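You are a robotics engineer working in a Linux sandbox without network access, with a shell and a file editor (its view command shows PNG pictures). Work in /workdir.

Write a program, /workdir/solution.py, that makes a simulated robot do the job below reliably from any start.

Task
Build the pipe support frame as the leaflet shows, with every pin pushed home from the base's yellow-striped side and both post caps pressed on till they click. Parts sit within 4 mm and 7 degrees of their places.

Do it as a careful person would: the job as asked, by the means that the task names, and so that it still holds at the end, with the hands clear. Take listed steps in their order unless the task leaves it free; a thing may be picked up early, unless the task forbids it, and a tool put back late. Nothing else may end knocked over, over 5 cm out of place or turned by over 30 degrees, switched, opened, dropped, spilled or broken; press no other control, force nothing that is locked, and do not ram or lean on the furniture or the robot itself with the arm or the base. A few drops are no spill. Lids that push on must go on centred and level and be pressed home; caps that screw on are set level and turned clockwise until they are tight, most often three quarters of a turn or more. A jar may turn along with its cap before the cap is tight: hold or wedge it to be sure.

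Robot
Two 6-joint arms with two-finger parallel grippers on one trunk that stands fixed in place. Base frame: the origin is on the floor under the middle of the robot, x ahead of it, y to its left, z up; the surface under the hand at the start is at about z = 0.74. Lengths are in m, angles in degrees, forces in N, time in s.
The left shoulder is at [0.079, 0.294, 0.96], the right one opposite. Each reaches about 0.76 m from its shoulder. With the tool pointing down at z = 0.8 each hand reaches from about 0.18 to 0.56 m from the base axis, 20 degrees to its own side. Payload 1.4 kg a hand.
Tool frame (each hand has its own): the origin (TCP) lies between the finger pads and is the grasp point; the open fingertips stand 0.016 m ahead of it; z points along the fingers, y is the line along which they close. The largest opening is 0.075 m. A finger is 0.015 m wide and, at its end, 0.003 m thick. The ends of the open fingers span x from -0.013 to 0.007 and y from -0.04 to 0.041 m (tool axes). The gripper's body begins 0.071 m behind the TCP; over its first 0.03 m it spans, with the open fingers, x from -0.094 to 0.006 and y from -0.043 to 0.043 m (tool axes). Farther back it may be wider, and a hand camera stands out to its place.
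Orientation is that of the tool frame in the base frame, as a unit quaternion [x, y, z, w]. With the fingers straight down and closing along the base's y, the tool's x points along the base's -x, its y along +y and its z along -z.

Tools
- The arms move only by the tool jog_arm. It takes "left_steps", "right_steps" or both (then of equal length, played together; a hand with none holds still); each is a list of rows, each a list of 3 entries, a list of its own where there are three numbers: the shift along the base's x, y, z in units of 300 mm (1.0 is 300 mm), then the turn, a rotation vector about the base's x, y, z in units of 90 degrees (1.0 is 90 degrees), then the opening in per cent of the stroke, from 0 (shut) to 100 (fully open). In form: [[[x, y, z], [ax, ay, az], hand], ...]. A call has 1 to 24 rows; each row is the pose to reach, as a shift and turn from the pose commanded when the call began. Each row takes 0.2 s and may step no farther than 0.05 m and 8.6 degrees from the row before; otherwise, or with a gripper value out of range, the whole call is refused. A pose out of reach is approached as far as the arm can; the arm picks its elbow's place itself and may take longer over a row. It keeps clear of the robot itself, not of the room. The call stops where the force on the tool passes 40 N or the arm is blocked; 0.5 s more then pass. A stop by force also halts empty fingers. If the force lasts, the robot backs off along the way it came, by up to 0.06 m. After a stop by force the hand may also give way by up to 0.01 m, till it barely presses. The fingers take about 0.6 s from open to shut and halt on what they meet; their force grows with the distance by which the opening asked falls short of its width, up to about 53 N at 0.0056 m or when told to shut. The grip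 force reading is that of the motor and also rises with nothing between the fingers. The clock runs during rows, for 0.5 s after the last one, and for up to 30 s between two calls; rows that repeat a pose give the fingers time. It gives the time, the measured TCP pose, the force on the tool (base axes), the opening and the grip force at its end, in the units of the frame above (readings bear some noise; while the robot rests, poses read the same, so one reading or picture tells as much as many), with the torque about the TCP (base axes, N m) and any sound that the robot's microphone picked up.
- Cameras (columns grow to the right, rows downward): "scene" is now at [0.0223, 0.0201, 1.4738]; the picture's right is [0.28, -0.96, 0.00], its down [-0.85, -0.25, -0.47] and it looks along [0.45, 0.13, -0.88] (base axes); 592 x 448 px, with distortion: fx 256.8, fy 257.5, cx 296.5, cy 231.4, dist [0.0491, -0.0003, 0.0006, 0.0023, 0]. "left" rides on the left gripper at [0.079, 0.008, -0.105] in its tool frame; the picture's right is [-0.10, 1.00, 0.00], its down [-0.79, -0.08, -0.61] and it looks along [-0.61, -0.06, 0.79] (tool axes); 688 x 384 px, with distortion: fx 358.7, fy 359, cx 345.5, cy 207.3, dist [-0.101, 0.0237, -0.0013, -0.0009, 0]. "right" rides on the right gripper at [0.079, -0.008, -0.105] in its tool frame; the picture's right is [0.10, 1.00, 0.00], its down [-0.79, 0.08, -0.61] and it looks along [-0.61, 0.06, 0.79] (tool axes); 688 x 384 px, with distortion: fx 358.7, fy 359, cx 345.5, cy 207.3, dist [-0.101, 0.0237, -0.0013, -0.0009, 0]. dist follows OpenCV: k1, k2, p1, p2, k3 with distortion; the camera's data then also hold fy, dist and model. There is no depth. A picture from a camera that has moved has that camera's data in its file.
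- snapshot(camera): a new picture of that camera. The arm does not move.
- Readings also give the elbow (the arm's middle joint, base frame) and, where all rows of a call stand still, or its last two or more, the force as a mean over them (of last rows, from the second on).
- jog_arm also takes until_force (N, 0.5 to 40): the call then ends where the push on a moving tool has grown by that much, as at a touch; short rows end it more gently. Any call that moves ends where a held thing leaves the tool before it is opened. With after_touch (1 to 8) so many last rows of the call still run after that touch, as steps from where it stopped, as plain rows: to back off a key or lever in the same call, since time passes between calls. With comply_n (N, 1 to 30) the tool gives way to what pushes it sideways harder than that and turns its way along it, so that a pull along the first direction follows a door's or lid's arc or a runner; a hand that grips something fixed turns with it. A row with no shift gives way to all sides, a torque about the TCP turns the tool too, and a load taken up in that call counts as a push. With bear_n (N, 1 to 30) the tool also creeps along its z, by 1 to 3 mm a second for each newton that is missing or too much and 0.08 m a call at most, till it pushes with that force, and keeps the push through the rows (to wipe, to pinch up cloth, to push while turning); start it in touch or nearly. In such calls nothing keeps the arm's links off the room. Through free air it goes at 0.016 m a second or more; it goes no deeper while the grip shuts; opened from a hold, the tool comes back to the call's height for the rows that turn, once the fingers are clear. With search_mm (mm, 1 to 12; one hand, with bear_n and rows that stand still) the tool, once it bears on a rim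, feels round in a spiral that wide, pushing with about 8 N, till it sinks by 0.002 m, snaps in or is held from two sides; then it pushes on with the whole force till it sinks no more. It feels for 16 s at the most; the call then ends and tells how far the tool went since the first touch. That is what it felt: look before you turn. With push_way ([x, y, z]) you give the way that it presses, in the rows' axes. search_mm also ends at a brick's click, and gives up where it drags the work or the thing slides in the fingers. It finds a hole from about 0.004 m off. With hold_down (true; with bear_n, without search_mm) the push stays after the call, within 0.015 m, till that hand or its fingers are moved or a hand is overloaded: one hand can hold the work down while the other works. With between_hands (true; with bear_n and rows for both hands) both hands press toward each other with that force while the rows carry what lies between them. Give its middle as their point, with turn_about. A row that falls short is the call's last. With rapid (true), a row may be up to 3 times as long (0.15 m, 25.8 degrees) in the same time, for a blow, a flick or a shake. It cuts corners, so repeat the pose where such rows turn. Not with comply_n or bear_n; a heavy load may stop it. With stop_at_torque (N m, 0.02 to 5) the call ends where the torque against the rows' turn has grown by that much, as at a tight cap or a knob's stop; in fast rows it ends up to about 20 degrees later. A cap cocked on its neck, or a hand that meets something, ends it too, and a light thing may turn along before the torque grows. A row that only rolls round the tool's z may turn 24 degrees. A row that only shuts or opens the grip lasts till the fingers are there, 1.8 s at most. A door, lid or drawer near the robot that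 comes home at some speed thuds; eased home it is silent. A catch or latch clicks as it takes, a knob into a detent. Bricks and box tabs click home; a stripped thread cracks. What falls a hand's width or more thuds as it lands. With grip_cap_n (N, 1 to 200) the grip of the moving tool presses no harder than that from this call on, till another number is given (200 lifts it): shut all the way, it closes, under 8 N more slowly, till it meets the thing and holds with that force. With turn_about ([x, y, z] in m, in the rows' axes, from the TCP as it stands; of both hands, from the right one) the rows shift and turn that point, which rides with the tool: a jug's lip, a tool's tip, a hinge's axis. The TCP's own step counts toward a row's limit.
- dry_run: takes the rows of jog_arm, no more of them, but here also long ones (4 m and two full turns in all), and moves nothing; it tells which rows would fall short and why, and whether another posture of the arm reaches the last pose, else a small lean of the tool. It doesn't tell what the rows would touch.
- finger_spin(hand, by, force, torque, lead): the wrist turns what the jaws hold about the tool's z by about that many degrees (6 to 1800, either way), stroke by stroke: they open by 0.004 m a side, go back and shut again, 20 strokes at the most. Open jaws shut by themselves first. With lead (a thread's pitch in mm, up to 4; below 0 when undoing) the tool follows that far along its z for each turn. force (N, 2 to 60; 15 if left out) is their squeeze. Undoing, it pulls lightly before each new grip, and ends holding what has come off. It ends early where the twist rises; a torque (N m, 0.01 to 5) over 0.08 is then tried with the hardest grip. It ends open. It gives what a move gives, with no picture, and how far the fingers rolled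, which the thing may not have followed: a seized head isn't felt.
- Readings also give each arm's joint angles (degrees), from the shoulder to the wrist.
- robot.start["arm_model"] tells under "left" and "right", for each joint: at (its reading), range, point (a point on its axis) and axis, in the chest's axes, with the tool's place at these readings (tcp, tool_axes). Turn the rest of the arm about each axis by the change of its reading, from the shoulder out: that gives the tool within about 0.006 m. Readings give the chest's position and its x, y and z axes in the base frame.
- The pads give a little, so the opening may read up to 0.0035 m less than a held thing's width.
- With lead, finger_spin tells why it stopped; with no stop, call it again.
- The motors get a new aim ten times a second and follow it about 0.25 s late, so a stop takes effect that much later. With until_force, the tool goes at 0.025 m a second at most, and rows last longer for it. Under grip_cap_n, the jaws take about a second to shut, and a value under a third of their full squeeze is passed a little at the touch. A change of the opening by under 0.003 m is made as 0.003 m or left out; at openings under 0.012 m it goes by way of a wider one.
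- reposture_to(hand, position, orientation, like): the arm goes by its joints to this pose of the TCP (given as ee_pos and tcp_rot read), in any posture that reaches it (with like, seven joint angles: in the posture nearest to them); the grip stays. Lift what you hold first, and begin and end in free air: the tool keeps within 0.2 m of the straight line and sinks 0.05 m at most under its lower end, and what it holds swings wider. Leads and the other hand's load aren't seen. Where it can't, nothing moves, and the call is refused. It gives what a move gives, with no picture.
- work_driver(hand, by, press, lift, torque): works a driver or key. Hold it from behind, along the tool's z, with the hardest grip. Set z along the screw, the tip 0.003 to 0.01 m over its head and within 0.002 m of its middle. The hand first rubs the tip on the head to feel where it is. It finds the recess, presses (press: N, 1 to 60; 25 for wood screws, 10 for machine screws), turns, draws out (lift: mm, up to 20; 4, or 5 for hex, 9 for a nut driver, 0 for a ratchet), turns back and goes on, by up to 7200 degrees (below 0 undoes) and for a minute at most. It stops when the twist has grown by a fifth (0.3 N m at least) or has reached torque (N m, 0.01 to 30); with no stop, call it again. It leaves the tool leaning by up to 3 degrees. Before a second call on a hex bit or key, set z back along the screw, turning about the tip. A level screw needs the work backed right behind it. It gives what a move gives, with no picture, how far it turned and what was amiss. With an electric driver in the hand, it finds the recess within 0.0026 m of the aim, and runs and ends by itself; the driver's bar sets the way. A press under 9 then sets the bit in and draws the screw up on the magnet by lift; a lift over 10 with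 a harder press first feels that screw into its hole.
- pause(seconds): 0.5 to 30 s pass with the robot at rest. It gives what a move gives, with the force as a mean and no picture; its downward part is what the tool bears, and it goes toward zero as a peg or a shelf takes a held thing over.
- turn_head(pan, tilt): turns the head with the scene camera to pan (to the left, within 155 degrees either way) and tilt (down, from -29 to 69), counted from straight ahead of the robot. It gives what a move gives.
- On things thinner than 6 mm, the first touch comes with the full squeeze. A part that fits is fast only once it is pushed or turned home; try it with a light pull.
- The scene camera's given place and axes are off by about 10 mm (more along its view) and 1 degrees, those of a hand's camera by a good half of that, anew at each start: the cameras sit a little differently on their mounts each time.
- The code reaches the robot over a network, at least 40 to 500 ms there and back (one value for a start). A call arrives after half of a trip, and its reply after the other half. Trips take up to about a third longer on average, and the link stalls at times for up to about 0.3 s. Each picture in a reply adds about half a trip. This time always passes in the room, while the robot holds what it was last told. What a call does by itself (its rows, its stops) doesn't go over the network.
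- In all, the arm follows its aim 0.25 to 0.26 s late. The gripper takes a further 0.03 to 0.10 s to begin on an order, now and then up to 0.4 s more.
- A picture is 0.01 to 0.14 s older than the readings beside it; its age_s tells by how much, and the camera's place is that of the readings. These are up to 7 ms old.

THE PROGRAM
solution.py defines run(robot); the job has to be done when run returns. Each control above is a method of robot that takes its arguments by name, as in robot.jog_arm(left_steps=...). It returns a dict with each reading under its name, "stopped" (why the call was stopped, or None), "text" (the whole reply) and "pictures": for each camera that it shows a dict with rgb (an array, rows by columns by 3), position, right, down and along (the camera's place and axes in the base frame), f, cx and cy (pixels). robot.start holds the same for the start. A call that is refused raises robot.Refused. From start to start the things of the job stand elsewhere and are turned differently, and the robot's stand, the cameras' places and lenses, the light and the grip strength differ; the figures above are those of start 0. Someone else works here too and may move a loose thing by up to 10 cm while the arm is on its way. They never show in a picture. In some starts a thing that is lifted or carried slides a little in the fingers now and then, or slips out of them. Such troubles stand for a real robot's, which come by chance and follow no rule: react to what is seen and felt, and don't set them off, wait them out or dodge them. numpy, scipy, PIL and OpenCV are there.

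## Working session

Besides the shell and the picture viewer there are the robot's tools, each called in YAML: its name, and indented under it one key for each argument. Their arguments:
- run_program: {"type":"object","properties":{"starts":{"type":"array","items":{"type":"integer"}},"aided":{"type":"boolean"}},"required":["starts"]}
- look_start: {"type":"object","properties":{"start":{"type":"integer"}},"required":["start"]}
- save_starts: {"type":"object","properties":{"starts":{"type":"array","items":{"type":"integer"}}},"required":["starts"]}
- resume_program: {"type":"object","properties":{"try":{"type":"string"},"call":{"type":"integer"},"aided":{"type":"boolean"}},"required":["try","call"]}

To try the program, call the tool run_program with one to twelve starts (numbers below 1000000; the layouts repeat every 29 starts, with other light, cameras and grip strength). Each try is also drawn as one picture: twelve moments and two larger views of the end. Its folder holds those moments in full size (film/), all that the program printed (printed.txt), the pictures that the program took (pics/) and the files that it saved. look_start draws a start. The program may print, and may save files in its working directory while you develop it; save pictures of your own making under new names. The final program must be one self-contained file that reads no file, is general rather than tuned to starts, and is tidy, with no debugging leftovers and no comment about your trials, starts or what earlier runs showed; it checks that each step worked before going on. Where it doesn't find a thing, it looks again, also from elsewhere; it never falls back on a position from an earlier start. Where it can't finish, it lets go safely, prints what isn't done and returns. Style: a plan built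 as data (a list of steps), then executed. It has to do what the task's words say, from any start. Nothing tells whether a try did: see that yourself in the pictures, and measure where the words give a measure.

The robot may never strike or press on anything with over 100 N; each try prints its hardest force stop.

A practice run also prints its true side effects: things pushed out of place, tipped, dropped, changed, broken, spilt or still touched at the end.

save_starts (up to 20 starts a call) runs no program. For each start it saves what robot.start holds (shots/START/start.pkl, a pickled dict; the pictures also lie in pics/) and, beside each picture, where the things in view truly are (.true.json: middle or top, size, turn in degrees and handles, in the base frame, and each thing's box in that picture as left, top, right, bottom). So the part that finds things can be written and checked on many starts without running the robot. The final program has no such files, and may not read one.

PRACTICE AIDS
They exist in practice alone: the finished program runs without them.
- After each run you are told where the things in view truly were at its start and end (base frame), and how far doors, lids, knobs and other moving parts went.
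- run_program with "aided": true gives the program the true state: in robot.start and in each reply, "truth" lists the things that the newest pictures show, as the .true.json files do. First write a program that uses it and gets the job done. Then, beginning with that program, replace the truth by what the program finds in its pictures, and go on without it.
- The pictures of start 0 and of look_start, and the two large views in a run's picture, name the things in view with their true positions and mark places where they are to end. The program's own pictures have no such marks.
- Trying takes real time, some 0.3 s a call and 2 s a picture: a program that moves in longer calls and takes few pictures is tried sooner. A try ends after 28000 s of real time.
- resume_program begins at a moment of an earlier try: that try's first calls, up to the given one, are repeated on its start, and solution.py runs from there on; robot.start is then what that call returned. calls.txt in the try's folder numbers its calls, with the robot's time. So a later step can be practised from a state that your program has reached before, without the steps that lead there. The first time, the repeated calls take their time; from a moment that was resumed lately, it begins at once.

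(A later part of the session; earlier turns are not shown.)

```bash
cd /workdir; cat src/70_handle.py src/78_build.py
```

```text
# ---------------------------------------------------------------- taking parts up and putting them down

ON_TABLE = spread((1, 1, 0.2), (0.05, 0.05, 1))
NUDGED = spread((25, 25, 0.3), (0.05, 0.05, 12))
GRIPPED = spread((1, 0.4, 1), (0.6, 1.2, 0.6))
SLID = spread((5, 0.5, 5), (1, 7, 1))


@dataclass
class Grasp:
    """A way to take a part: the indices are those of pick_costs."""
    cost: float
    arm: Arm
    part: Thing
    hold: int
    twin: int
    cant: int
    way: int


class Handler:
    def __init__(self, bench):
        self.bench, self.belief = bench, bench.belief
        self.work_area = []

    def picks(self, arm, part, place, chosen, but=()):
        """pick_costs for a part, were it to lie at place, and were some things not there."""
        obstacles = self.bench.obstacles(arm, [part, *but], [(place, part.shape.bulk)], arms=False)
        return pick_costs(arm, GRIPS[part.kind], place, obstacles, chosen)

    def choose(self, part, later, place=None, but=()):
        """The cheapest grasp of a part, given what each arm's holds cost later on, or None."""
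        grasps = []
        for arm, costs in later.items():
            if np.isfinite(costs).any():
                total = self.picks(arm, part, self.bench.place(part) if place is None else place, np.isfinite(costs), but)
                total += (costs + GRIPS[part.kind].costs)[:, None, None, None]
                grasps.append(Grasp(total.min(), arm, part, *np.unravel_index(total.argmin(), total.shape)))
        return min((grasp for grasp in grasps if np.isfinite(grasp.cost)), key=lambda grasp: grasp.cost, default=None)

    def approach(self, grasp):
        """The tool's poses from the grasp outwards."""
        grips = GRIPS[grasp.part.kind]
        sweeps = pick_sweeps(self.bench.place(grasp.part), grips.holds[[grasp.hold]], grips)
        return sweeps[0, grasp.twin, grasp.cant, grasp.way]

    def confirm(self, arm, part):
        """Measures a part that is about to be taken, and makes sure that it still lies as the grasp was planned."""
        before = self.bench.place(part)
        self.belief.loosen(part, in_axes(before, ON_TABLE))
        if not self.bench.look(arm, part, in_axes(before, NUDGED / (16 if part.kind == "pin" else 1))):
            part.credit = -1
            raise Setback(f"a {part.kind} isn't where it was")
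        distance, angle = gap(before, self.bench.place(part))
        if distance > 0.01 or angle > 8:
            raise Setback(f"a {part.kind} has moved")

    def take(self, grasp):
        """Grips a part and lifts it."""
        arm, part, grips = grasp.arm, grasp.part, GRIPS[grasp.part.kind]
        self.bench.other(arm).park()
        arm.opening = STROKE
        arm.travel(self.approach(grasp)[3])
        self.confirm(arm, part)
        arm.opening = grips.widths[grasp.hold] + PLAY
        arm.glide(self.approach(grasp)[3])
        arm.glide(self.approach(grasp)[2])
        self.bench.measure(self.bench.snap(arm), part)
        arm.glide(self.approach(grasp)[1])
        arm.settle(self.approach(grasp)[0], 0.8)
        off = step_between(self.approach(grasp)[0] @ pose(PAD), arm.tool @ pose(PAD))
        if np.linalg.norm(off[:3]) > 4 * MM:
            raise Setback(f"something keeps the fingers off a {part.kind}")
        arm.set_grip(0, touching=True)
        if abs(arm.width - grips.widths[grasp.hold]) > 5:
            raise Setback(f"the {part.kind} isn't between the fingers")
        hold = nudge(grips.holds[grasp.hold] @ pose(PAD), off * [1, 0, 1, 0, 1, 0]) @ pose(-PAD)
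        self.bench.put(part, arm, inverse(hold), spread(0, 0))
        self.loosen_load(arm, GRIPPED * (4 if grasp.cant else 1))
        arm.glide(shift(z=0.02) @ arm.tool, 5)
        arm.withdraw()
        self.check_load(arm, [self.bench.snap(arm)])

    def about_pads(self, arm, cov):
        """A covariance of the load's pose in the fingers, given in tool axes about the pads, in the load's axes."""
        to_load = adjoint(inverse(self.belief.means[arm.load]) @ pose(PAD))
        return to_load @ cov @ to_load.T

    def loosen_load(self, arm, cov):
        self.belief.loosen(arm.load, self.about_pads(arm, cov))

    def check_load(self, arm, pictures):
        """Measures how the load sits in the fingers, where it may have slid; gives whether it sits as it did."""
        if arm.width < 8:
            raise Setback(f"the {arm.load.kind} has slipped out")
        self.loosen_load(arm, SLID / 400)
        slid = self.bench.follow(pictures, arm.load, self.about_pads(arm, SLID))
        return any([self.bench.measure(picture, arm.load) for picture in pictures]) and not slid

    def spots(self, part, rest, avoid):
        """Free places for a part to rest in, by spot and turn; the spots nearest to it come first."""
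        here = self.bench.place(part)[:3, 3]
        grid = np.array([(x, y, TABLE) for x in np.arange(0.21, 0.64, 0.02) for y in np.arange(-0.6, 0.6, 0.02)])
        grid = grid[np.argsort(np.linalg.norm(grid - here, axis=1))]
        places = shifts(grid)[:, None] @ np.array(turns_about(EZ, 8)) @ rest
        others = self.bench.bodies(thing for thing in self.bench.things if thing is not part)
        obstacles = Obstacles([(shift(0.03, 0, -0.05), ROOM[:1]), *self.bench.keep_out, *others, *avoid])
        corners = np.vstack([list(itertools.product(*limits)) for limits in part.shape.bulk])
        flat = places.reshape(-1, 4, 4)
        free = self.bench.table_room(corners @ np.swapaxes(flat[:, :3, :3], 1, 2) + flat[:, None, :3, 3]).min(axis=1) > 0.012
        free[free] = obstacles.room([(flat[free], part.shape.skin, 0)]) > 0.022
        found, free = [], free.reshape(places.shape[:2])
        for i in np.flatnonzero(free.any(axis=1)):
            if all(np.linalg.norm(grid[i] - grid[j]) > 0.055 or (free[i] & ~free[j]).any() for j in found):
                found.append(i)
        return [places[i][free[i]] for i in found]

    def set_down(self, arm, place):
        """Puts the load down on the table."""
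        part = arm.load
        arm.travel(shift(z=HOVER + 0.008) @ place @ inverse(self.belief.means[part]))
        self.check_load(arm, [self.bench.snap(arm)])
        goal = place @ inverse(self.belief.means[part])
        arm.glide(shift(z=0.008) @ goal)
        arm.probe(goal, -EZ, np.arange(4, -16, -2.5) * MM, [PAD])
        arm.set_grip(arm.width + 12)
        self.bench.put(part, None, place, in_axes(place, 4 * ON_TABLE))
        arm.withdraw()
        arm.set_grip(STROKE)
        self.bench.look(arm, part, in_axes(place, NUDGED / 9))

    def move(self, part, rests, suits=None, avoid=()):
        """Moves a part to the nearest free place that suits(place); gives whether there is one that a hand can do."""
        grips, here = GRIPS[part.kind], self.bench.place(part)
        picks = {arm: self.picks(arm, part, here, grips.every).min(axis=(1, 2, 3)) + grips.costs for arm in self.bench.arms}
        arms = sorted((arm for arm in picks if np.isfinite(picks[arm].min())), key=lambda arm: picks[arm].min())
        for rest, more, arm in itertools.product(rests, (self.work_area, []), arms):
            obstacles = self.bench.obstacles(arm, [part], arms=False)
            for places in self.spots(part, rest, [*avoid, *more])[:40]:
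                later = put_costs(arm, grips, places, -EZ, 0, obstacles, picks[arm] < picks[arm].min() + 5)
                totals = (later + picks[arm][:, None]).min(axis=0)
                for i in np.argsort(totals)[:4]:
                    if np.isfinite(totals[i]) and (suits is None or suits(places[i])):
                        self.take(self.choose(part, {arm: later[:, i]}))
                        self.set_down(arm, places[i])
                        return True
        return False

    def free(self, part):
        """Clears away what keeps the hands from a part; gives whether there was anything."""
        others = [other for other in self.bench.things if other.loose and other is not part]
        any_hold = {arm: np.zeros(len(GRIPS[part.kind].holds)) for arm in self.bench.arms}
        grasp = not self.choose(part, any_hold) and self.choose(part, any_hold, but=others)
        room = grasp.arm.swept(self.approach(grasp)) if grasp else []
        return any(self.move(other, RESTS[other.kind][:2], avoid=room) for other in self.bench.loose_in(room) if other is not part)

    def clear(self, bodies, but=()):
        """Moves the loose parts, but for some, out of some boxes."""
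        for _ in range(12):
            in_the_way = [part for part in self.bench.loose_in(bodies) if part not in but]
            if not in_the_way:
                return
            in_the_way.sort(key=lambda part: -np.ptp(part.shape.skin, axis=0).max())
            if not any(self.move(part, RESTS[part.kind][:2], avoid=bodies) for part in in_the_way):
                if not any(self.free(part) for part in in_the_way):
                    break
        raise Setback(f"a {in_the_way[0].kind} can't be moved out of the way")

    def lay_anew(self, parts, later):
        """Lays one of some parts so that a hold suits both there and later on, or else turns it or frees it."""
        rests = RESTS[parts[0].kind]
        if not (any(self.move(part, rests, lambda place: self.choose(part, later, place)) for part in parts)
                or any(self.move(part, rests, lambda place: gap(place, self.bench.place(part))[1] > 80) for part in parts)
                or any(self.free(part) for part in parts)):
            raise Setback(f"no {parts[0].kind} can be taken")

    def unload(self, arm):
        """Puts down what the hand holds, in any way that it can rest."""
        part, hold = arm.load, inverse(self.belief.means[arm.load])
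        obstacles = self.bench.obstacles(arm)
        for rest, avoid in itertools.product(RESTS[part.kind], (self.work_area, [])):
            for places in self.spots(part, rest, avoid):
                places = (places[:, None] @ GRIPS[part.kind].twins).reshape(-1, 4, 4)
                costs = arm.rate(put_sweeps(places, -EZ, 0, hold[None])[0], obstacles, arm.width + 10, least=0)
                if np.isfinite(costs.min()):
                    return self.set_down(arm, places[costs.argmin()])
        raise Setback(f"no place to put the {part.kind} down")


# ---------------------------------------------------------------- building the frame

@dataclass
class Fitting:
    """How a kind of part goes into its place. Lengths are in mm."""
    noses: list         # the points that go in first
    sure: float         # the doubt about them that will do for a try
    pitch: float        # between the spots that are tried when they miss
    enough: float       # how far short of home the part may be let go
    home: float         # how far short of home it may seem to be
    seated: np.ndarray  # how it may lie in its place
    forces: tuple       # the presses (N) that are tried in turn to bring it home


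FITTINGS = {
    "post": Fitting([(0, 0, 0)], 1.3, 4, 7, 2.5, spread((0.7, 0.7, 2), (0.8, 0.8, 1.5)), (4, 8)),
    "pin": Fitting([(PIN_TIP, 0, 0)], 0.8, 3, 12, 1.5, spread((3, 0.7, 0.7), (0.1, 1.5, 1.5)), (4, 8, 12)),
    "bar": Fitting([(-POST_X, 0, 0), (POST_X, 0, 0)], 0.5, 1.5, 7, 2, spread((1, 1, 2), (2, 0.7, 0.5)), (4, 8)),
    "cradle": Fitting([(0, 0, 0)], 0.8, 3, 6, 2, spread((1.5, 1, 2), (2, 1, 2)), (4, 8)),
    "cap": Fitting([(0, 0, 0)], 0.6, 1.8, 5.5, 3, spread((1, 1, 2), (2, 2, 2)), (30, 34, 36)),
}
SHOVED = spread((1.5, 1.5, 0.01), (0.01, 0.01, 0.7))
ROCKED = spread((0.2, 0.2, 0.01), (0.3, 0.3, 0.3))
SITES = [(x, y, skew) for x in (0.445, 0.46, 0.43) for y, skew in ((0.03, 8), (0, 8), (0.045, 0), (-0.03, 8), (0.02, 18))]
EASY = 20
AROUND = [radius * np.array([np.cos(a * DEG), np.sin(a * DEG)])
          for radius, first in ((1, 0), (1.75, 30)) for a in first + np.array([0, 180, 60, 240, 120, 300])]


class Builder(Handler):
    def __init__(self, bench, slots):
        super().__init__(bench)
        self.slots = slots

    @property
    def base(self):
        return self.bench.of_kind("base")[0]

    def goal(self, slot):
        """Where the slot truly is, going by the parts that lead to it."""
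        place = slot.place
        leaders = [self.belief.means[leader.part] for leader in slot.led_by]
        if len(leaders) == 1:
            place = leaders[0] @ inverse(slot.led_by[0].place) @ place
        elif leaders:
            left, right = (apply(leader, POST_LENGTH * MM * EZ) for leader in leaders)
            turn = np.arctan2(*(right - left)[1::-1])
            place = pose((*(left + right)[:2] / 2, place[2, 3]), EZ * turn)
        return self.bench.place(self.base) @ place

    def way(self, slot):
        return self.bench.place(self.base)[:3, :3] @ slot.way

    def leaders(self, slot):
        return [leader.part for leader in slot.led_by] or [self.base]

    # ------------------------------------------------------------ getting ready

    def ease(self, place):
        """What the hardest places would cost the hands with the base standing at place; inf if one is out of reach."""
        loose = [thing for thing in self.bench.things if thing.loose]
        standing, total = [(place, self.base.shape.bulk)], 0
        if self.bench.gap_to_fixtures(self.base, place) < 0.01:
            return np.inf
        for slot in self.slots:
            goal, grips = place @ slot.place, GRIPS[slot.kind]
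            if slot.kind != "cap" and np.isfinite(total):
                obstacles = self.bench.obstacles(but=[self.base, *loose], more=standing)
                total += min((put_costs(arm, grips, goal @ grips.twins, place[:3, :3] @ slot.way, slot.travel, obstacles,
                                        grips.costs < 1.8) + grips.costs[:, None]).min() for arm in self.bench.arms)
            standing.append((goal, SHAPES[slot.kind].bulk))
        return total

    def choose_site(self):
        """The pose (x, y, yaw) in which the frame is best built: the base's own, if that will do."""
        place = self.bench.place(self.base)
        here = np.array([*place[:2, 3], heading(place)])
        if abs(wrap(here[2] + 90)) < 30 and self.ease(place) < EASY:
            return here
        middle = np.mean([self.bench.place(rack)[1, 3] for rack in self.bench.of_kind("rack")])
        side, rated = np.sign(middle), []
        for x, y, skew in SITES:
            site = np.array([x, middle + side * y, -90 - side * skew])
            rated.append((self.ease(flat_pose(*site)), site))
            if rated[-1][0] < EASY:
                break
        cost, site = min(rated, key=lambda pair: pair[0])
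        if np.isinf(cost):
            raise Setback("there is no room to build")
        return site

    def set_up_base(self):
        """Brings the base's striped side round to the robot, with free room about it."""
        site = self.choose_site()
        mover, self.work_area = Mover(self.bench, self.base), [(flat_pose(*site), WORK_AREA)]
        hauls = mover.plan(site) if gap(self.bench.place(self.base), flat_pose(*site))[0] > MM else []
        if hauls:
            self.clear(mover.swept(hauls))
        for haul in hauls:
            mover.haul(haul)
        distance, angle = gap(self.bench.place(self.base), flat_pose(*site))
        if distance > 0.012 or angle > 5:
            raise Setback("the base hasn't reached its place")

    # ------------------------------------------------------------ bringing a part

    def costs_at(self, slot, but):
        """What each arm's holds cost if they are to bring a part into the slot, by hold and twin."""
        grips = GRIPS[slot.kind]
        return {arm: put_costs(arm, grips, self.goal(slot) @ grips.twins, self.way(slot), slot.travel,
                               self.bench.obstacles(arm, but, arms=False), grips.every) for arm in self.bench.arms}

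    def best_grasp(self, slot, parts, costs, but=()):
        later = {arm: cost.min(axis=1) for arm, cost in costs.items()}
        grasps = filter(None, (self.choose(part, later, but=but) for part in parts))
        return min(grasps, key=lambda g: g.cost + 3 * gap(self.bench.place(g.part), self.goal(slot))[0], default=None)

    def room_for(self, slot, arm, hold, costs):
        """The boxes that the hand and its load pass through at the slot."""
        grips = GRIPS[slot.kind]
        goal = self.goal(slot) @ grips.twins[costs[arm][hold].argmin()]
        tools = put_sweeps(goal[None], self.way(slot), slot.travel, grips.holds[[hold]])[0, 0]
        return arm.swept(tools) + [(tool @ inverse(grips.holds[hold]), SHAPES[slot.kind].bulk) for tool in tools]

    def fetch(self, slot):
        """Takes up a part for the slot; gives the arm that holds it. If need be it makes room, or lays the part anew."""
        for _ in range(6):
            parts = [part for part in self.bench.of_kind(slot.kind) if part.loose]
            if not parts:
                raise Setback(f"no {slot.kind} is to be seen")
            costs = self.costs_at(slot, parts)
            if grasp := self.best_grasp(slot, parts, costs):
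                self.take(grasp)
                return grasp.arm
            others = [part for part in self.bench.things if part.loose and part.kind != slot.kind]
            ideal = self.costs_at(slot, parts + others)
            if grasp := self.best_grasp(slot, parts, ideal, others):
                room = self.room_for(slot, grasp.arm, grasp.hold, ideal) + grasp.arm.swept(self.approach(grasp))
                self.clear(room, parts)
            else:
                self.lay_anew(parts, {arm: cost.min(axis=1) for arm, cost in ideal.items()})
        raise Setback(f"no {slot.kind} can be taken")

    def tool_for(self, arm, slot, twin, short):
        """The tool's pose with its load short of home by so many m."""
        return pose(-self.way(slot) * short) @ self.goal(slot) @ twin @ inverse(self.belief.means[arm.load])

    def best_twin(self, arm, slot):
        twins, hold = GRIPS[slot.kind].twins, inverse(self.belief.means[arm.load])
        sweeps = put_sweeps(self.goal(slot) @ twins, self.way(slot), slot.travel, hold[None])[0]
        cost = arm.rate(sweeps, self.bench.obstacles(arm, arms=False), arm.width + 8, least=0)
        if np.isinf(cost.min()):
            raise Setback(f"the {slot.kind} sits badly in the fingers")
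        return twins[(cost + 0.3 * np.abs(sweeps[:, 0, 2, 1])).argmin()]

    # ------------------------------------------------------------ putting it in

    def misfits(self, arm, slot):
        """For each nose of the load, the guess of how it stands to the nearest part that it is to meet."""
        found = []
        for nose in FITTINGS[slot.kind].noses:
            here = self.bench.guess(arm.load) @ pose(np.array(nose) * MM)
            leader = min(self.leaders(slot), key=lambda part: gap(self.bench.place(part), here.mean)[0])
            there = self.bench.guess(leader)
            found.append((there @ (inverse(there.mean) @ here.mean)).inverse() @ here)
        return found

    def doubts_at_mouth(self, arm, slot):
        across = np.eye(6)
        along = self.bench.place(arm.load)[:3, :3].T @ self.way(slot)
        across[:3, :3] -= 0.7 * np.outer(along, along)
        return [size_of(across @ self.belief.doubt(guess) @ across.T) for guess in self.misfits(arm, slot)]

    def watch(self, eyes, arm, slot):
        """A look at the load and at what it is to meet; gives whether the load sits as it did."""
        pictures = [self.bench.snap(eye) for eye in eyes]
        for picture in pictures:
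            for thing in dict.fromkeys([self.base, *self.leaders(slot)]):
                self.bench.measure(picture, thing)
        return self.check_load(arm, pictures)

    def line_up(self, arm, slot, twin, wary):
        """Holds the load just before the slot's mouth, with the other hand's camera helping where need be."""
        helper, fitting = self.bench.other(arm), FITTINGS[slot.kind]
        wary |= not self.watch([arm], arm, slot)
        arm.settle(self.tool_for(arm, slot, twin, slot.travel + 9 * MM), 1.5)
        wary |= not self.watch([arm], arm, slot)
        for _ in range(2):
            doubts = self.doubts_at_mouth(arm, slot)
            if max(doubts) < fitting.sure * MM and not wary:
                break
            point = apply(self.bench.place(arm.load), np.array(fitting.noses[np.argmax(doubts)]) * MM)
            later = arm.bodies(arm.solve(self.tool_for(arm, slot, twin, 0)))
            view = self.bench.best_view(helper, point, [arm.load, *self.leaders(slot)], self.misfits(arm, slot), later)
            if view is None:
                break
            helper.opening = STROKE
            helper.travel(view)
            wary = not self.watch([helper, arm], arm, slot)

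    def feed(self, arm, slot):
        """Slides the load in, and tries a little aside or aslant where it is held up; gives how far short it stays."""
        fitting, way = FITTINGS[slot.kind], self.way(slot)
        twin = self.best_twin(arm, slot)
        arm.travel(self.tool_for(arm, slot, twin, slot.travel + HOVER))
        across = np.linalg.svd(way[None])[2][1:]
        mouth = slot.travel - np.arange(-0.5, 10, 2.5) * MM
        marks = np.r_[mouth[mouth > 0], beads(max(mouth[-1], 0), 0, 0.007)[1:], -np.arange(2, 8, 2) * MM]
        asides, slants, aside, slant = iter(AROUND), itertools.cycle(AROUND), np.zeros(2), np.zeros(2)
        for attempt in range(len(AROUND) + 2):
            self.line_up(arm, slot, twin, attempt > 0)
            noses = apply(self.belief.means[arm.load], np.array(fitting.noses) * MM)
            pivot = pose(apply(self.tool_for(arm, slot, twin, slot.travel), noses.mean(axis=0)))
            change = pivot @ pose(aside @ across * fitting.pitch * MM, slant @ across * 2.5 * DEG) @ inverse(pivot)
            goal, along = change @ self.tool_for(arm, slot, twin, 0), change[:3, :3] @ way
            arm.run_up(goal, along, slot.travel + 2.5 * MM)
            arm.retreat = pose(-along * (slot.travel + HOVER)) @ goal
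            short = arm.probe(goal, along, marks, noses)
            if short < fitting.enough * MM:
                return short
            arm.back_out()
            self.loosen_load(arm, GRIPPED)
            for leader in slot.led_by:
                self.belief.loosen(leader.part, ROCKED)
            if attempt and short > slot.travel - 0.014:
                aside = next(asides)
            elif attempt:
                slant = next(slants)
        raise Setback(f"the {slot.kind} doesn't go in")

    def mount(self, slot):
        """Fills a slot and makes sure that the part is home."""
        if not slot.part:
            arm = self.fetch(slot)
            self.bench.clicked = False
            short = self.feed(arm, slot)
            self.bench.other(arm).park()
            arm.set_grip(arm.width + 9)
            slot.part, arm.retreat = arm.load, None
            place = inverse(self.bench.place(self.base)) @ self.goal(slot)
            self.bench.put(slot.part, self.base, pose(-slot.way * max(short, 0)) @ place, FITTINGS[slot.kind].seated)
            self.belief.loosen(self.base, SHOVED)
            arm.withdraw()
        self.secure(slot)

    # ------------------------------------------------------------ making sure

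    def inspect(self, slot):
        """Looks at the part in a slot; gives how far it is short of home, aside (both in mm), and turned (degrees)."""
        part, seated = slot.part, FITTINGS[slot.kind].seated
        point = self.bench.place(part)[:3, 3] + (0.12 * EZ if slot.kind == "post" else 0)
        near, far = sorted(self.bench.arms, key=lambda arm: np.linalg.norm(arm.tool[:3, 3] - point))
        for arm in (near, near, far, near):
            self.bench.other(arm).park()
            view = self.bench.best_view(arm, point, [part, self.base, *self.leaders(slot)], [self.belief[part]])
            if view is not None:
                arm.opening = STROKE
                arm.travel(view)
                if self.bench.look(arm, part, 6 * seated, dict.fromkeys([self.base, *self.leaders(slot)])):
                    off = step_between(self.goal(slot), self.bench.place(part))
                    way = slot.place[:3, :3].T @ slot.way
                    return -off[:3] @ way / MM, np.linalg.norm(np.cross(off[:3], way)) / MM, np.linalg.norm(off[3:]) / DEG
        raise Setback(f"the {slot.name} isn't to be seen")

    def press(self, slot, force):
        """Pushes a part towards home with the fingertips, no harder than force."""
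        part, pushes, way = slot.part, PUSHES[slot.kind], self.way(slot)
        place = self.bench.place(part)
        short = max((self.goal(slot) - place)[:3, 3] @ way, 0)
        homes = pose(way * short) @ place @ pushes.twins
        options = []
        for arm in self.bench.arms:
            costs = put_costs(arm, pushes, homes, way, short + 5 * MM, self.bench.obstacles(arm, [part], arms=False), pushes.every)
            costs += pushes.costs[:, None] + np.linalg.norm(arm.tool[:3, 3] - place[:3, 3])
            options.append((costs.min(), arm, *np.unravel_index(costs.argmin(), costs.shape)))
        cost, arm, hold, twin = min(options, key=lambda option: option[0])
        if np.isinf(cost):
            raise Setback(f"no finger reaches the {slot.name}")
        goal = homes[twin] @ pushes.holds[hold]
        self.bench.other(arm).park()
        arm.set_grip(pushes.widths[hold])
        arm.travel(pose(-way * (short + 5 * MM + HOVER)) @ goal)
        arm.retreat = arm.tool
        arm.run_up(goal, way, short + 5 * MM)
        short = arm.probe(goal, way, np.arange(short + 2 * MM, -0.012, -2.5 * MM), [FINGERTIP])
        touch = pose(-way * short) @ goal
        for push in np.arange(4, 1.8 * force, 4):
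            felt = arm.push(arm.lean(touch, apply(touch, FINGERTIP), push * way), way)
            if self.bench.clicked or min(push, felt) >= force or gap(arm.tool, touch)[0] > (4 + 0.35 * push) * MM:
                break
        arm.swing(arm.solve(touch), touching=True, rows=3)
        arm.back_out()
        self.bench.put(part, self.base, inverse(self.bench.place(self.base)) @ pose(-way * max(short, 0)) @ self.goal(slot),
                       FITTINGS[slot.kind].seated)
        self.belief.loosen(self.base, SHOVED)

    def secure(self, slot):
        """Inspects a part and presses it till it is home; one that sits wrong is left to be taken up again."""
        for force in (*FITTINGS[slot.kind].forces, None):
            short, aside, turned = self.inspect(slot)
            if slot.kind in ("cradle", "cap") and not self.bench.clicked and (aside > 2.8 or turned > 6 or short > 7):
                self.bench.put(slot.part, None, self.bench.place(slot.part), spread(1, 1))
                slot.part = None
                raise Setback(f"the {slot.name} sits askew")
            if short < (FITTINGS[slot.kind].home if force else 3) and turned < 6 and (self.bench.clicked or slot.kind != "cap"):
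                return
            if force:
                self.press(slot, force)
        raise Setback(f"the {slot.name} isn't home")

    def let_go(self):
        """Frees both hands, puts down what they hold, and parks them."""
        for arm in self.bench.arms:
            if arm.load and arm.width < 8:
                self.bench.lose(arm.load)
            if not arm.load and arm.opening < arm.width:
                arm.set_grip(arm.width + 12)
            if arm.retreat is not None:
                arm.back_out()
        for arm in sorted(self.bench.arms, key=lambda arm: bool(arm.load)):
            if arm.load:
                self.unload(arm)
            if not arm.parked:
                arm.withdraw()
                arm.park()
```

```bash
cd /workdir; cat src/50_arm.py src/75_base.py
```

```text
# ---------------------------------------------------------------- an arm

class Setback(Exception):
    """A step didn't go as planned; it may be tried again."""


WOBBLE = spread(0.6, 0.1)
MARGIN = 0.025
HELD_UP = 8
FORBIDDEN = Obstacles([(np.eye(4), TRUNK)])


class Arm:
    """One arm. Its poses are true ones: the belief holds the flaws by which its readings differ.

    The joints trail their command, so they are commanded past the posture that is wanted, by `trim`.
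    """

    def __init__(self, bench, name, side):
        self.bench, self.belief, self.name, self.side = bench, bench.belief, name, side
        rest = rest_frames(side)
        self.links = np.array([rest[0], *(inverse(rest[:-1]) @ rest[1:])])
        self.limbs = [(joint, apply(inverse(rest[joint]) @ shift(y=0.3 * side), beads(a, b, 0.7 * radius) * MM), radius * MM)
                      for joint, a, b, radius in LIMBS]
        self.reading = self.joints = self.command = self.width = self.load = self.retreat = None
        self.trim, self.trail = np.zeros(6), np.zeros((0, 6))
        self.opening = STROKE
        self.parking = shift(0.16, 0.5 * side, 1.0) @ tool_turn(60 * side, 10)
        self.belief.set((self, 0), np.eye(4), spread(14, (1, 1, 0.6)))
        for joint, offset in enumerate((0.7, 0.7, 3.5, 3, 3), start=1):
            self.belief.set((self, joint), np.eye(4), spread(0.6, (0.1, 0.1, offset)))
        self.belief.set((self, "wobble"), np.eye(4), WOBBLE)
        self.belief.set((self, "camera"), MOUNTS[name], spread((3.5, 3.5, 7), 0.6))

    def take_in(self, reply):
        self.reading = pose(reply[self.name + "_ee_pos"], Rotation.from_quat(reply[self.name + "_tcp_rot"]).as_matrix())
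        self.width = reply[self.name + "_width"] / MM
        before, self.joints = self.joints, joints_for(self.side, self.reading[None])[0]
        if before is not None:
            self.belief.fade((self, "wobble"), np.exp(-np.linalg.norm(self.joints - before) / 15), WOBBLE)

    def guess(self):
        """The tool's pose."""
        guess = self.belief.fixed(np.eye(4))
        for joint, angle in enumerate(self.joints - REST):
            guess = guess @ self.links[joint] @ self.belief[self, joint] @ spin(EZ, angle)
        return guess @ self.belief[self, "wobble"] @ self.links[6]

    def camera(self):
        return self.guess() @ self.belief[self, "camera"]

    def frames(self, joints):
        means = self.belief.means
        flawed = [self.links[joint] @ means[self, joint] for joint in range(6)]
        return chain(flawed + [means[self, "wobble"] @ self.links[6]], joints)

    @property
    def tool(self):
        return self.frames(self.joints)[0, 6]

    def readings(self, joints):
        return chain(self.links, joints)[:, 6]

    def solve(self, tools):
        """The joint readings at which the tool truly takes these poses."""
        shape, tools = tools.shape[:-2], tools.reshape(-1, 4, 4)
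        joints = joints_for(self.side, tools)
        for _ in range(5):
            joints = joints_for(self.side, self.readings(joints) @ inverse(self.frames(joints)[:, 6]) @ tools)
        return joints.reshape(*shape, 6)

    def clouds(self, joints, opening=None, laden=True):
        """The arm, its hand and its load at these postures, as Obstacles.room takes them."""
        frames = self.frames(joints)
        clouds = [(frames[:, joint], points, radius) for joint, points, radius in self.limbs]
        clouds.append((frames[:, 6], hand_skin(self.width if opening is None else opening), 0))
        if self.load and laden:
            clouds.append((frames[:, 6] @ self.belief.means[self.load], self.load.shape.skin, 0))
        return clouds

    def room(self, obstacles, joints, opening=None, laden=True):
        """The free room round the arm at these postures. Its controller keeps the camera off the robot, as read."""
        joint, points, radius = self.limbs[-1]
        as_read = FORBIDDEN.room([(chain(self.links, joints)[:, joint], points, radius)])
        return np.minimum(obstacles.room(self.clouds(joints, opening, laden)), np.where(as_read > 0, 5 * as_read + 3 * MM, as_read))

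    def bodies(self, joints=None):
        """The arm and its hand as boxes, as Obstacles takes them."""
        frames = self.frames(self.joints if joints is None else joints)[0]
        bodies = [(frames[6], hand_shape(round(self.width)).bulk)]
        for joint, points, radius in self.limbs:
            along = points[-1] - points[0]
            turn = Rotation.align_vectors([along], [EZ])[0].as_matrix()
            bulk = [(-radius, radius), (-radius, radius), (-radius, np.linalg.norm(along) + radius)]
            bodies.append((frames[joint] @ pose(points[0], turn), np.array([bulk])))
        return bodies

    def swept(self, tools):
        """The boxes that the arm and its hand take up at some tool poses."""
        return [body for joints in self.solve(tools) for body in self.bodies(joints)]

    def rate(self, sweeps, obstacles, opening=None, least=2.5 * MM, ample=10 * MM, laden=False):
        """What each of some runs of tool poses costs in nearness to obstacles and joint limits; inf if it can't be."""
        joints = joints_for(self.side, sweeps.reshape(-1, 4, 4)).reshape(*sweeps.shape[:2], 6)
        likely = joint_slack(joints).min(axis=1) > -12
        if likely.any():
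            joints[likely] = self.solve(sweeps[likely])
        slack = joint_slack(joints).min(axis=1)
        cost, reached = np.full(len(sweeps), np.inf), slack > 3
        if reached.any():
            room = self.room(obstacles, joints[reached].reshape(-1, 6), opening, laden)
            room = room.reshape(reached.sum(), -1).min(axis=1)
            tight = np.clip((ample - room) / (ample - least), 0, None)
            cost[reached] = np.where(room > least, 3 * tight ** 2 + np.clip(1.5 - slack[reached] / 8, 0, None) ** 2, np.inf)
        return cost

    def rows(self, postures):
        """jog_arm's rows that lead through these postures."""
        start, readings = self.readings(self.command)[0], self.readings(postures + self.trim)
        turns = Rotation.from_matrix(readings[:, :3, :3] @ start[:3, :3].T).as_rotvec() / (90 * DEG)
        moves = (readings[:, :3, 3] - start[:3, 3]) / 0.3
        return [[move.tolist(), turn.tolist(), 100 * self.opening / STROKE] for move, turn in zip(moves, turns)]

    @property
    def wanted(self):
        return self.command - self.trim

    def swing(self, goal, touching=False, rows=1):
        """Straight in joint angles to a posture."""
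        for count in itertools.count(rows):
            postures = np.linspace(self.wanted, goal, count + 1)
            path = self.readings(postures)
            if all(distance < 0.03 and angle < 6.5 for distance, angle in map(gap, path, path[1:])):
                return self.bench.jog({self: postures[1:]}, touching)

    def glide(self, goal, pace=10, touching=False):
        """In a straight line to a pose, at pace mm a row."""
        postures = self.solve(line_between(self.frames(self.wanted)[0, 6], goal, pace, 4))
        if joint_slack(postures[-1]) < min(0.5, joint_slack(self.joints)):
            raise Setback(f"the {self.name} hand can't reach")
        return self.bench.jog({self: postures}, touching)

    def torques(self, posture, point, force):
        axes = self.frames(posture)[0, :6]
        return np.cross(axes[:, :3, 2], point - axes[:, :3, 3]) @ force

    def push(self, reply, way):
        """The force (N) with which the hand pushes along `way`, as a reply reads."""
        return -np.dot(reply[self.name + "_wrist_force"], way)

    def lean(self, tool, point, force):
        """Bears on what the hand touches at point with a force (N), so that the joints' give leaves the tool's pose."""
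        posture = self.solve(tool)
        return self.swing(posture + self.torques(posture, point, force) / STIFFNESS, touching=True, rows=3)

    def settle(self, goal, within=0.6):
        """Glides to a pose again and again till the joints' friction lets the tool rest within so many mm."""
        for _ in range(6):
            distance, angle = gap(self.tool, goal)
            if distance < within * MM and angle < 0.7 * within:
                break
            self.glide(goal)

    def short_of(self, goal, way, points):
        """How far the hindmost of some points (tool axes) lies short of its place with the tool at goal."""
        return ((apply(goal, points) - apply(self.tool, points)) @ way).max()

    def run_up(self, goal, way, short):
        """Comes along `way` in small steps till it is short of goal by so much, and tries again till it is dead on line."""
        for _ in range(3):
            for back in (7, 4.5, 2, 0):
                mark = pose(-way * (short + back * MM)) @ goal
                self.glide(mark, 4)
            if np.linalg.norm(np.cross((mark - self.tool)[:3, 3], way)) < 0.6 * MM:
                break

    def probe(self, goal, way, marks, points):
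        """Goes along `way` through marks (m short of goal) till something holds it up; gives how far short it stays."""
        levers = self.torques(self.joints, self.tool[:3, 3], way)
        lag = np.clip(HELD_UP * (levers ** 2 / STIFFNESS).sum() * DEG, 2 * MM, 4 * MM)
        for mark in marks:
            push = self.push(self.glide(pose(-way * mark) @ goal, 4, touching=True), way)
            short = self.short_of(goal, way, points)
            if short - mark > lag or push > 2 * HELD_UP and short - mark > MM:
                self.glide(pose(-way * (short - lag / 3)) @ goal, 4, touching=True)
                break
        return short

    def back_out(self):
        """Goes straight back to where the hand was last free."""
        goal, self.retreat = self.retreat, None
        self.glide(goal, 6, touching=True)

    def travel(self, goal, more=()):
        """To a pose, on a way that keeps clear of everything known, and of more boxes."""
        ends = np.array([self.joints, self.solve(goal)])
        if joint_slack(ends[1]) < 1:
            raise Setback(f"the {self.name} hand can't reach")
        obstacles = self.bench.obstacles(self, more=more)
        rooms = self.room(obstacles, ends)
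        if rooms[1] < -3 * MM:
            raise Setback(f"the {self.name} hand has no room")
        tools = np.array([self.tool, goal])
        raised = [shift(z=up) @ tool @ shift(z=-back) @ spin(EY, -pitch) for tool in tools
                  for up in (0, 0.04, 0.1, 0.16) for back in (0, 0.05, 0.1) for pitch in (0, 25)]
        trails = [way_out(end, partial(self.room, obstacles), self.bench.rng) for end in ends]
        hints = np.vstack([self.solve(np.array(raised)), self.solve(self.parking)[None], *trails, self.trail[-30:]])
        for margin in self.bench.caution * MARGIN * np.array([1, 0.6, 0.35, 0.2]):
            def spare(joints):
                away = np.linalg.norm((joints[:, None] - ends) * LEVERS, axis=2)
                needed = np.minimum(rooms - 0.3 * np.abs(rooms) - 0.5 * MM + 4 * margin * away, margin).min(axis=1)
                return self.room(obstacles, joints) - needed

            route = find_route(*ends, hints, spare, self.bench.rng)
            if route is not None:
                self.trail = np.vstack([self.trail, ends[0], route])
                for corner in route:
                    self.swing(corner)
                    lag = self.command - self.joints
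                    self.trim = np.where(np.abs(lag) > FREE_LAG, 0.3 * self.trim, lag)
                    self.command = self.joints + self.trim
                    if gap(self.tool, self.frames(corner)[0, 6])[0] > 0.015:
                        raise Setback(f"the {self.name} hand stops short")
                return
        raise Setback(f"the {self.name} hand finds no free way")

    @property
    def parked(self):
        return gap(self.tool, self.parking)[0] < 0.03

    def park(self):
        """Takes the hand out of the other's way and out of the scene camera's view of the table."""
        if not self.parked:
            self.travel(self.parking)

    def withdraw(self):
        """Backs the hand straight off whatever lies between or before its fingers."""
        obstacles = self.bench.obstacles(self)
        for length in (0.06, 0.04, 0.02):
            sweeps = ways_out(self.tool[None], length)[0, :, 1:]
            cost = self.rate(sweeps, obstacles, least=-4 * MM, ample=20 * MM, laden=True)
            if np.isfinite(cost.min()):
                self.glide(sweeps[cost.argmin(), -1])
                return

    def set_grip(self, opening, touching=False):
        self.opening = min(opening, STROKE)
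        self.swing(self.wanted, touching, rows=4)


def ways_out(tools, length):
    """For each tool pose, three straight runs away from it: backwards, upwards and between the two."""
    back = -tools[:, None, :3, 2]
    ways = unit(back + np.array([0, 1, 100])[:, None] * EZ)
    return shifts(ways[:, :, None] * np.array([0, 0.25, 0.55, 1])[:, None] * length) @ tools[:, None, None]


# ---------------------------------------------------------------- sliding the base into a good place

SOCKET_HOLDS = [(side, shift(side * POST_X * MM, 0, 0.046) @ tool_turn(turn, lean) @ pose(-PAD), ((lean - 10) / 40) ** 2)
                for side in (-1, 1) for turn in (0, 90, 180, 270) for lean in (-10, 10, 30, 45)]
SOCKET_OPENING = 2 * SOCKET_HALF + 20
FOOTPRINT = np.array([((-140, 140), (-55, 55), (0, 200))]) * MM
WORK_AREA = np.array([((-170, 170), (-120, 100), (0, 200))]) * MM


def flat_pose(x, y, yaw):
    return shift(x, y, TABLE) @ spin(EZ, yaw)


def flat_line(*corners):
    """Poses on the table through some corners (x, y, yaw), close together."""
    legs = [np.linspace(a, b, 2 + int(np.linalg.norm((b - a) / [0.012, 0.012, 6])))[1:]
            for a, b in zip(np.array(corners), np.array(corners[1:]))]
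    return np.array([flat_pose(*point) for point in np.vstack([corners[:1], *legs])])


def beads_of(arm, joints):
    """Balls that cover an arm and its hand at each posture: their middles and their radii."""
    frames = arm.frames(joints)
    hand = [(6, np.array([(x, y, z) for x in (-70, -15) for y in (-22, 22) for z in (-65,)] + [(-15, 0, -15)]) * MM, 0.036)]
    parts = [(joint, points[::2], radius) for joint, points, radius in arm.limbs] + hand
    middles = [points @ np.swapaxes(frames[:, joint, :3, :3], 1, 2) + frames[:, joint, None, :3, 3] for joint, points, _ in parts]
    return np.hstack(middles), np.hstack([[radius] * len(points) for _, points, radius in parts])


@dataclass
class Haul:
    """A stretch of the base's way, with each arm's hold in the base's axes."""
    path: np.ndarray
    holds: dict


class Mover:
    """Slides the heavy base over the table, one hand on each socket."""

    def __init__(self, bench, base):
        self.bench, self.base = bench, base

    def hauls(self, path):
        """Splits a way into the fewest stretches that the hands can do without a new grip, or gives None."""
        obstacles = self.bench.obstacles(but=[self.base, *(thing for thing in self.bench.things if thing.loose)])
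        tools = path @ np.array([hold for _, hold, _ in SOCKET_HOLDS])[:, None]
        sweeps = np.stack([tools, shift(z=0.035) @ tools], axis=2).reshape(-1, 2, 4, 4)
        left, right = self.bench.arms
        costs = [arm.rate(sweeps, obstacles, SOCKET_OPENING, 0.012, 0.03).reshape(tools.shape[:2]) for arm in (left, right)]
        balls = [[beads_of(arm, arm.solve(run)) if np.isfinite(cost).any() else None for run, cost in zip(tools, rated)]
                 for arm, rated in zip((left, right), costs)]
        pairs = {}
        for (i, a), (j, b) in itertools.product(enumerate(SOCKET_HOLDS), repeat=2):
            cost = costs[0][i] + costs[1][j] + a[2] + b[2]
            live = np.isfinite(cost)
            if a[0] != b[0] and live.any():
                (here, near), (there, far) = balls[0][i], balls[1][j]
                apart = (np.linalg.norm(here[live, :, None] - there[live, None], axis=3) - near[:, None] - far).min(axis=(1, 2))
                cost[live] += np.where(apart > 0.025, np.clip(2 - apart / 0.03, 0, None), np.inf)
                pairs[i, j] = cost
        best = {0: (0, [])}
        for start in range(len(path) - 1):
            for (i, j), cost in pairs.items() if start in best else ():
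                worst = np.maximum.accumulate(cost[start:])
                for end in start + 1 + np.flatnonzero(np.isfinite(worst[1:])):
                    total = best[start][0] + 5 + worst[end - start]
                    if total < best.get(end, (np.inf,))[0]:
                        haul = Haul(path[start:end + 1], {left: SOCKET_HOLDS[i][1], right: SOCKET_HOLDS[j][1]})
                        best[end] = total, best[start][1] + [haul]
        return best.get(len(path) - 1, (np.inf, None))

    def plan(self, goal):
        """The hauls that bring the base to goal (x, y, yaw), turning it on a free patch where need be."""
        place = self.bench.place(self.base)
        start = np.array([*place[:2, 3], heading(place)])
        least = min(0.012, self.bench.gap_to_fixtures(self.base, place) - 2 * MM)
        turn, ways = wrap(goal[2] - start[2]), []
        for yaw in start[2] + np.array([turn, turn - 360 * np.sign(turn)][:1 + (abs(turn) > 120)]):
            end = (*goal[:2], yaw)
            ways.append(flat_line(start, end))
            for x, y in itertools.product((0.34, 0.37, 0.4, 0.43), goal[1] + np.array([-0.06, -0.03, 0, 0.03, 0.06])):
                ways.append(flat_line(start, (x, y, start[2]), (x, y, yaw), end))
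        ways = [(len(path) / 8 + 2 * len(self.bench.loose_in([(step, FOOTPRINT) for step in path])), path) for path in ways
                if self.bench.gap_to_fixtures(self.base, path) > least]
        plans = []
        for cost, path in sorted(ways, key=lambda way: way[0]):
            more, hauls = self.hauls(path)
            if hauls:
                plans.append((cost + more, hauls))
            if len(plans) == 3:
                break
        if not plans:
            raise Setback("the hands can't bring the base into place")
        return min(plans, key=lambda plan: plan[0])[1]

    def swept(self, hauls):
        """The boxes that the base and the hands pass through."""
        bodies = [(step, FOOTPRINT) for haul in hauls for step in haul.path]
        for haul in hauls:
            for arm, hold in haul.holds.items():
                bodies += arm.swept(haul.path[::2] @ hold)
        return bodies

    def felt(self, haul):
        """The base's pose on the table, (x, y, yaw), as the hands that hold it tell."""
        own = np.array([apply(hold, PAD) for hold in haul.holds.values()])
        pads = np.array([apply(arm.tool, PAD) for arm in haul.holds])
        yaw = (np.arctan2(*(pads[1] - pads[0])[1::-1]) - np.arctan2(*(own[1] - own[0])[1::-1])) / DEG
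        return np.array([*pads.mean(axis=0)[:2], yaw])

    def lead(self, haul, path):
        self.bench.jog({arm: arm.solve(path @ hold) for arm, hold in haul.holds.items()}, touching=True)

    def haul(self, haul):
        """Grips both sockets, slides the base along a stretch, and lets go."""
        bench, base = self.bench, self.base
        for arm in bench.arms:
            arm.park()
        for arm, hold in haul.holds.items():
            arm.opening = STROKE
            arm.travel(shift(z=0.035) @ bench.place(base) @ hold)
            self.find_again(arm)
        for arm, hold in haul.holds.items():
            arm.opening = SOCKET_OPENING
            arm.retreat = shift(z=0.035) @ bench.place(base) @ hold
            arm.glide(arm.retreat)
            arm.settle(bench.place(base) @ hold, 1.5)
        for arm in haul.holds:
            arm.set_grip(0, touching=True)
            if abs(arm.width - 2 * SOCKET_HALF) > 5:
                raise Setback("the fingers miss the base's socket")
        path = haul.path.copy()
        fade = np.linspace(1, 0, len(path))[:, None] * step_between(path[0], bench.place(base))
        path = np.array([nudge(step, off) for step, off in zip(path, fade)])
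        try:
            self.lead(haul, np.array([step for a, b in zip(path, path[1:]) for step in line_between(a, b, 7, 3.1)]))
            aim = path[-1]
            for _ in range(4):
                miss = step_between(flat_pose(*self.felt(haul)), path[-1]) * [1, 1, 0, 0, 0, 1]
                if np.linalg.norm(miss[:3]) < 3 * MM and abs(miss[5]) < 1.5 * DEG:
                    break
                aim, before = nudge(aim, 0.8 * miss), aim
                self.lead(haul, line_between(before, aim, 4, 2))
        finally:
            place = flat_pose(*self.felt(haul))
            bench.put(base, None, place, spread((4, 4, 0.2), (0.05, 0.05, 2)))
            self.lead(haul, np.array([place] * 3))
            for arm in haul.holds:
                arm.set_grip(SOCKET_OPENING)
                arm.glide(shift(z=0.035) @ arm.tool)
                arm.retreat = None
        for arm in haul.holds:
            arm.set_grip(STROKE)
            bench.look(arm, base, NUDGED / 9)

    def find_again(self, arm):
        before = self.bench.place(self.base)
        if not self.bench.look(arm, self.base, NUDGED / 4) or gap(before, self.bench.place(self.base))[0] > 0.02:
            self.base.credit = 0
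            raise Setback("the base isn't where it was")
```

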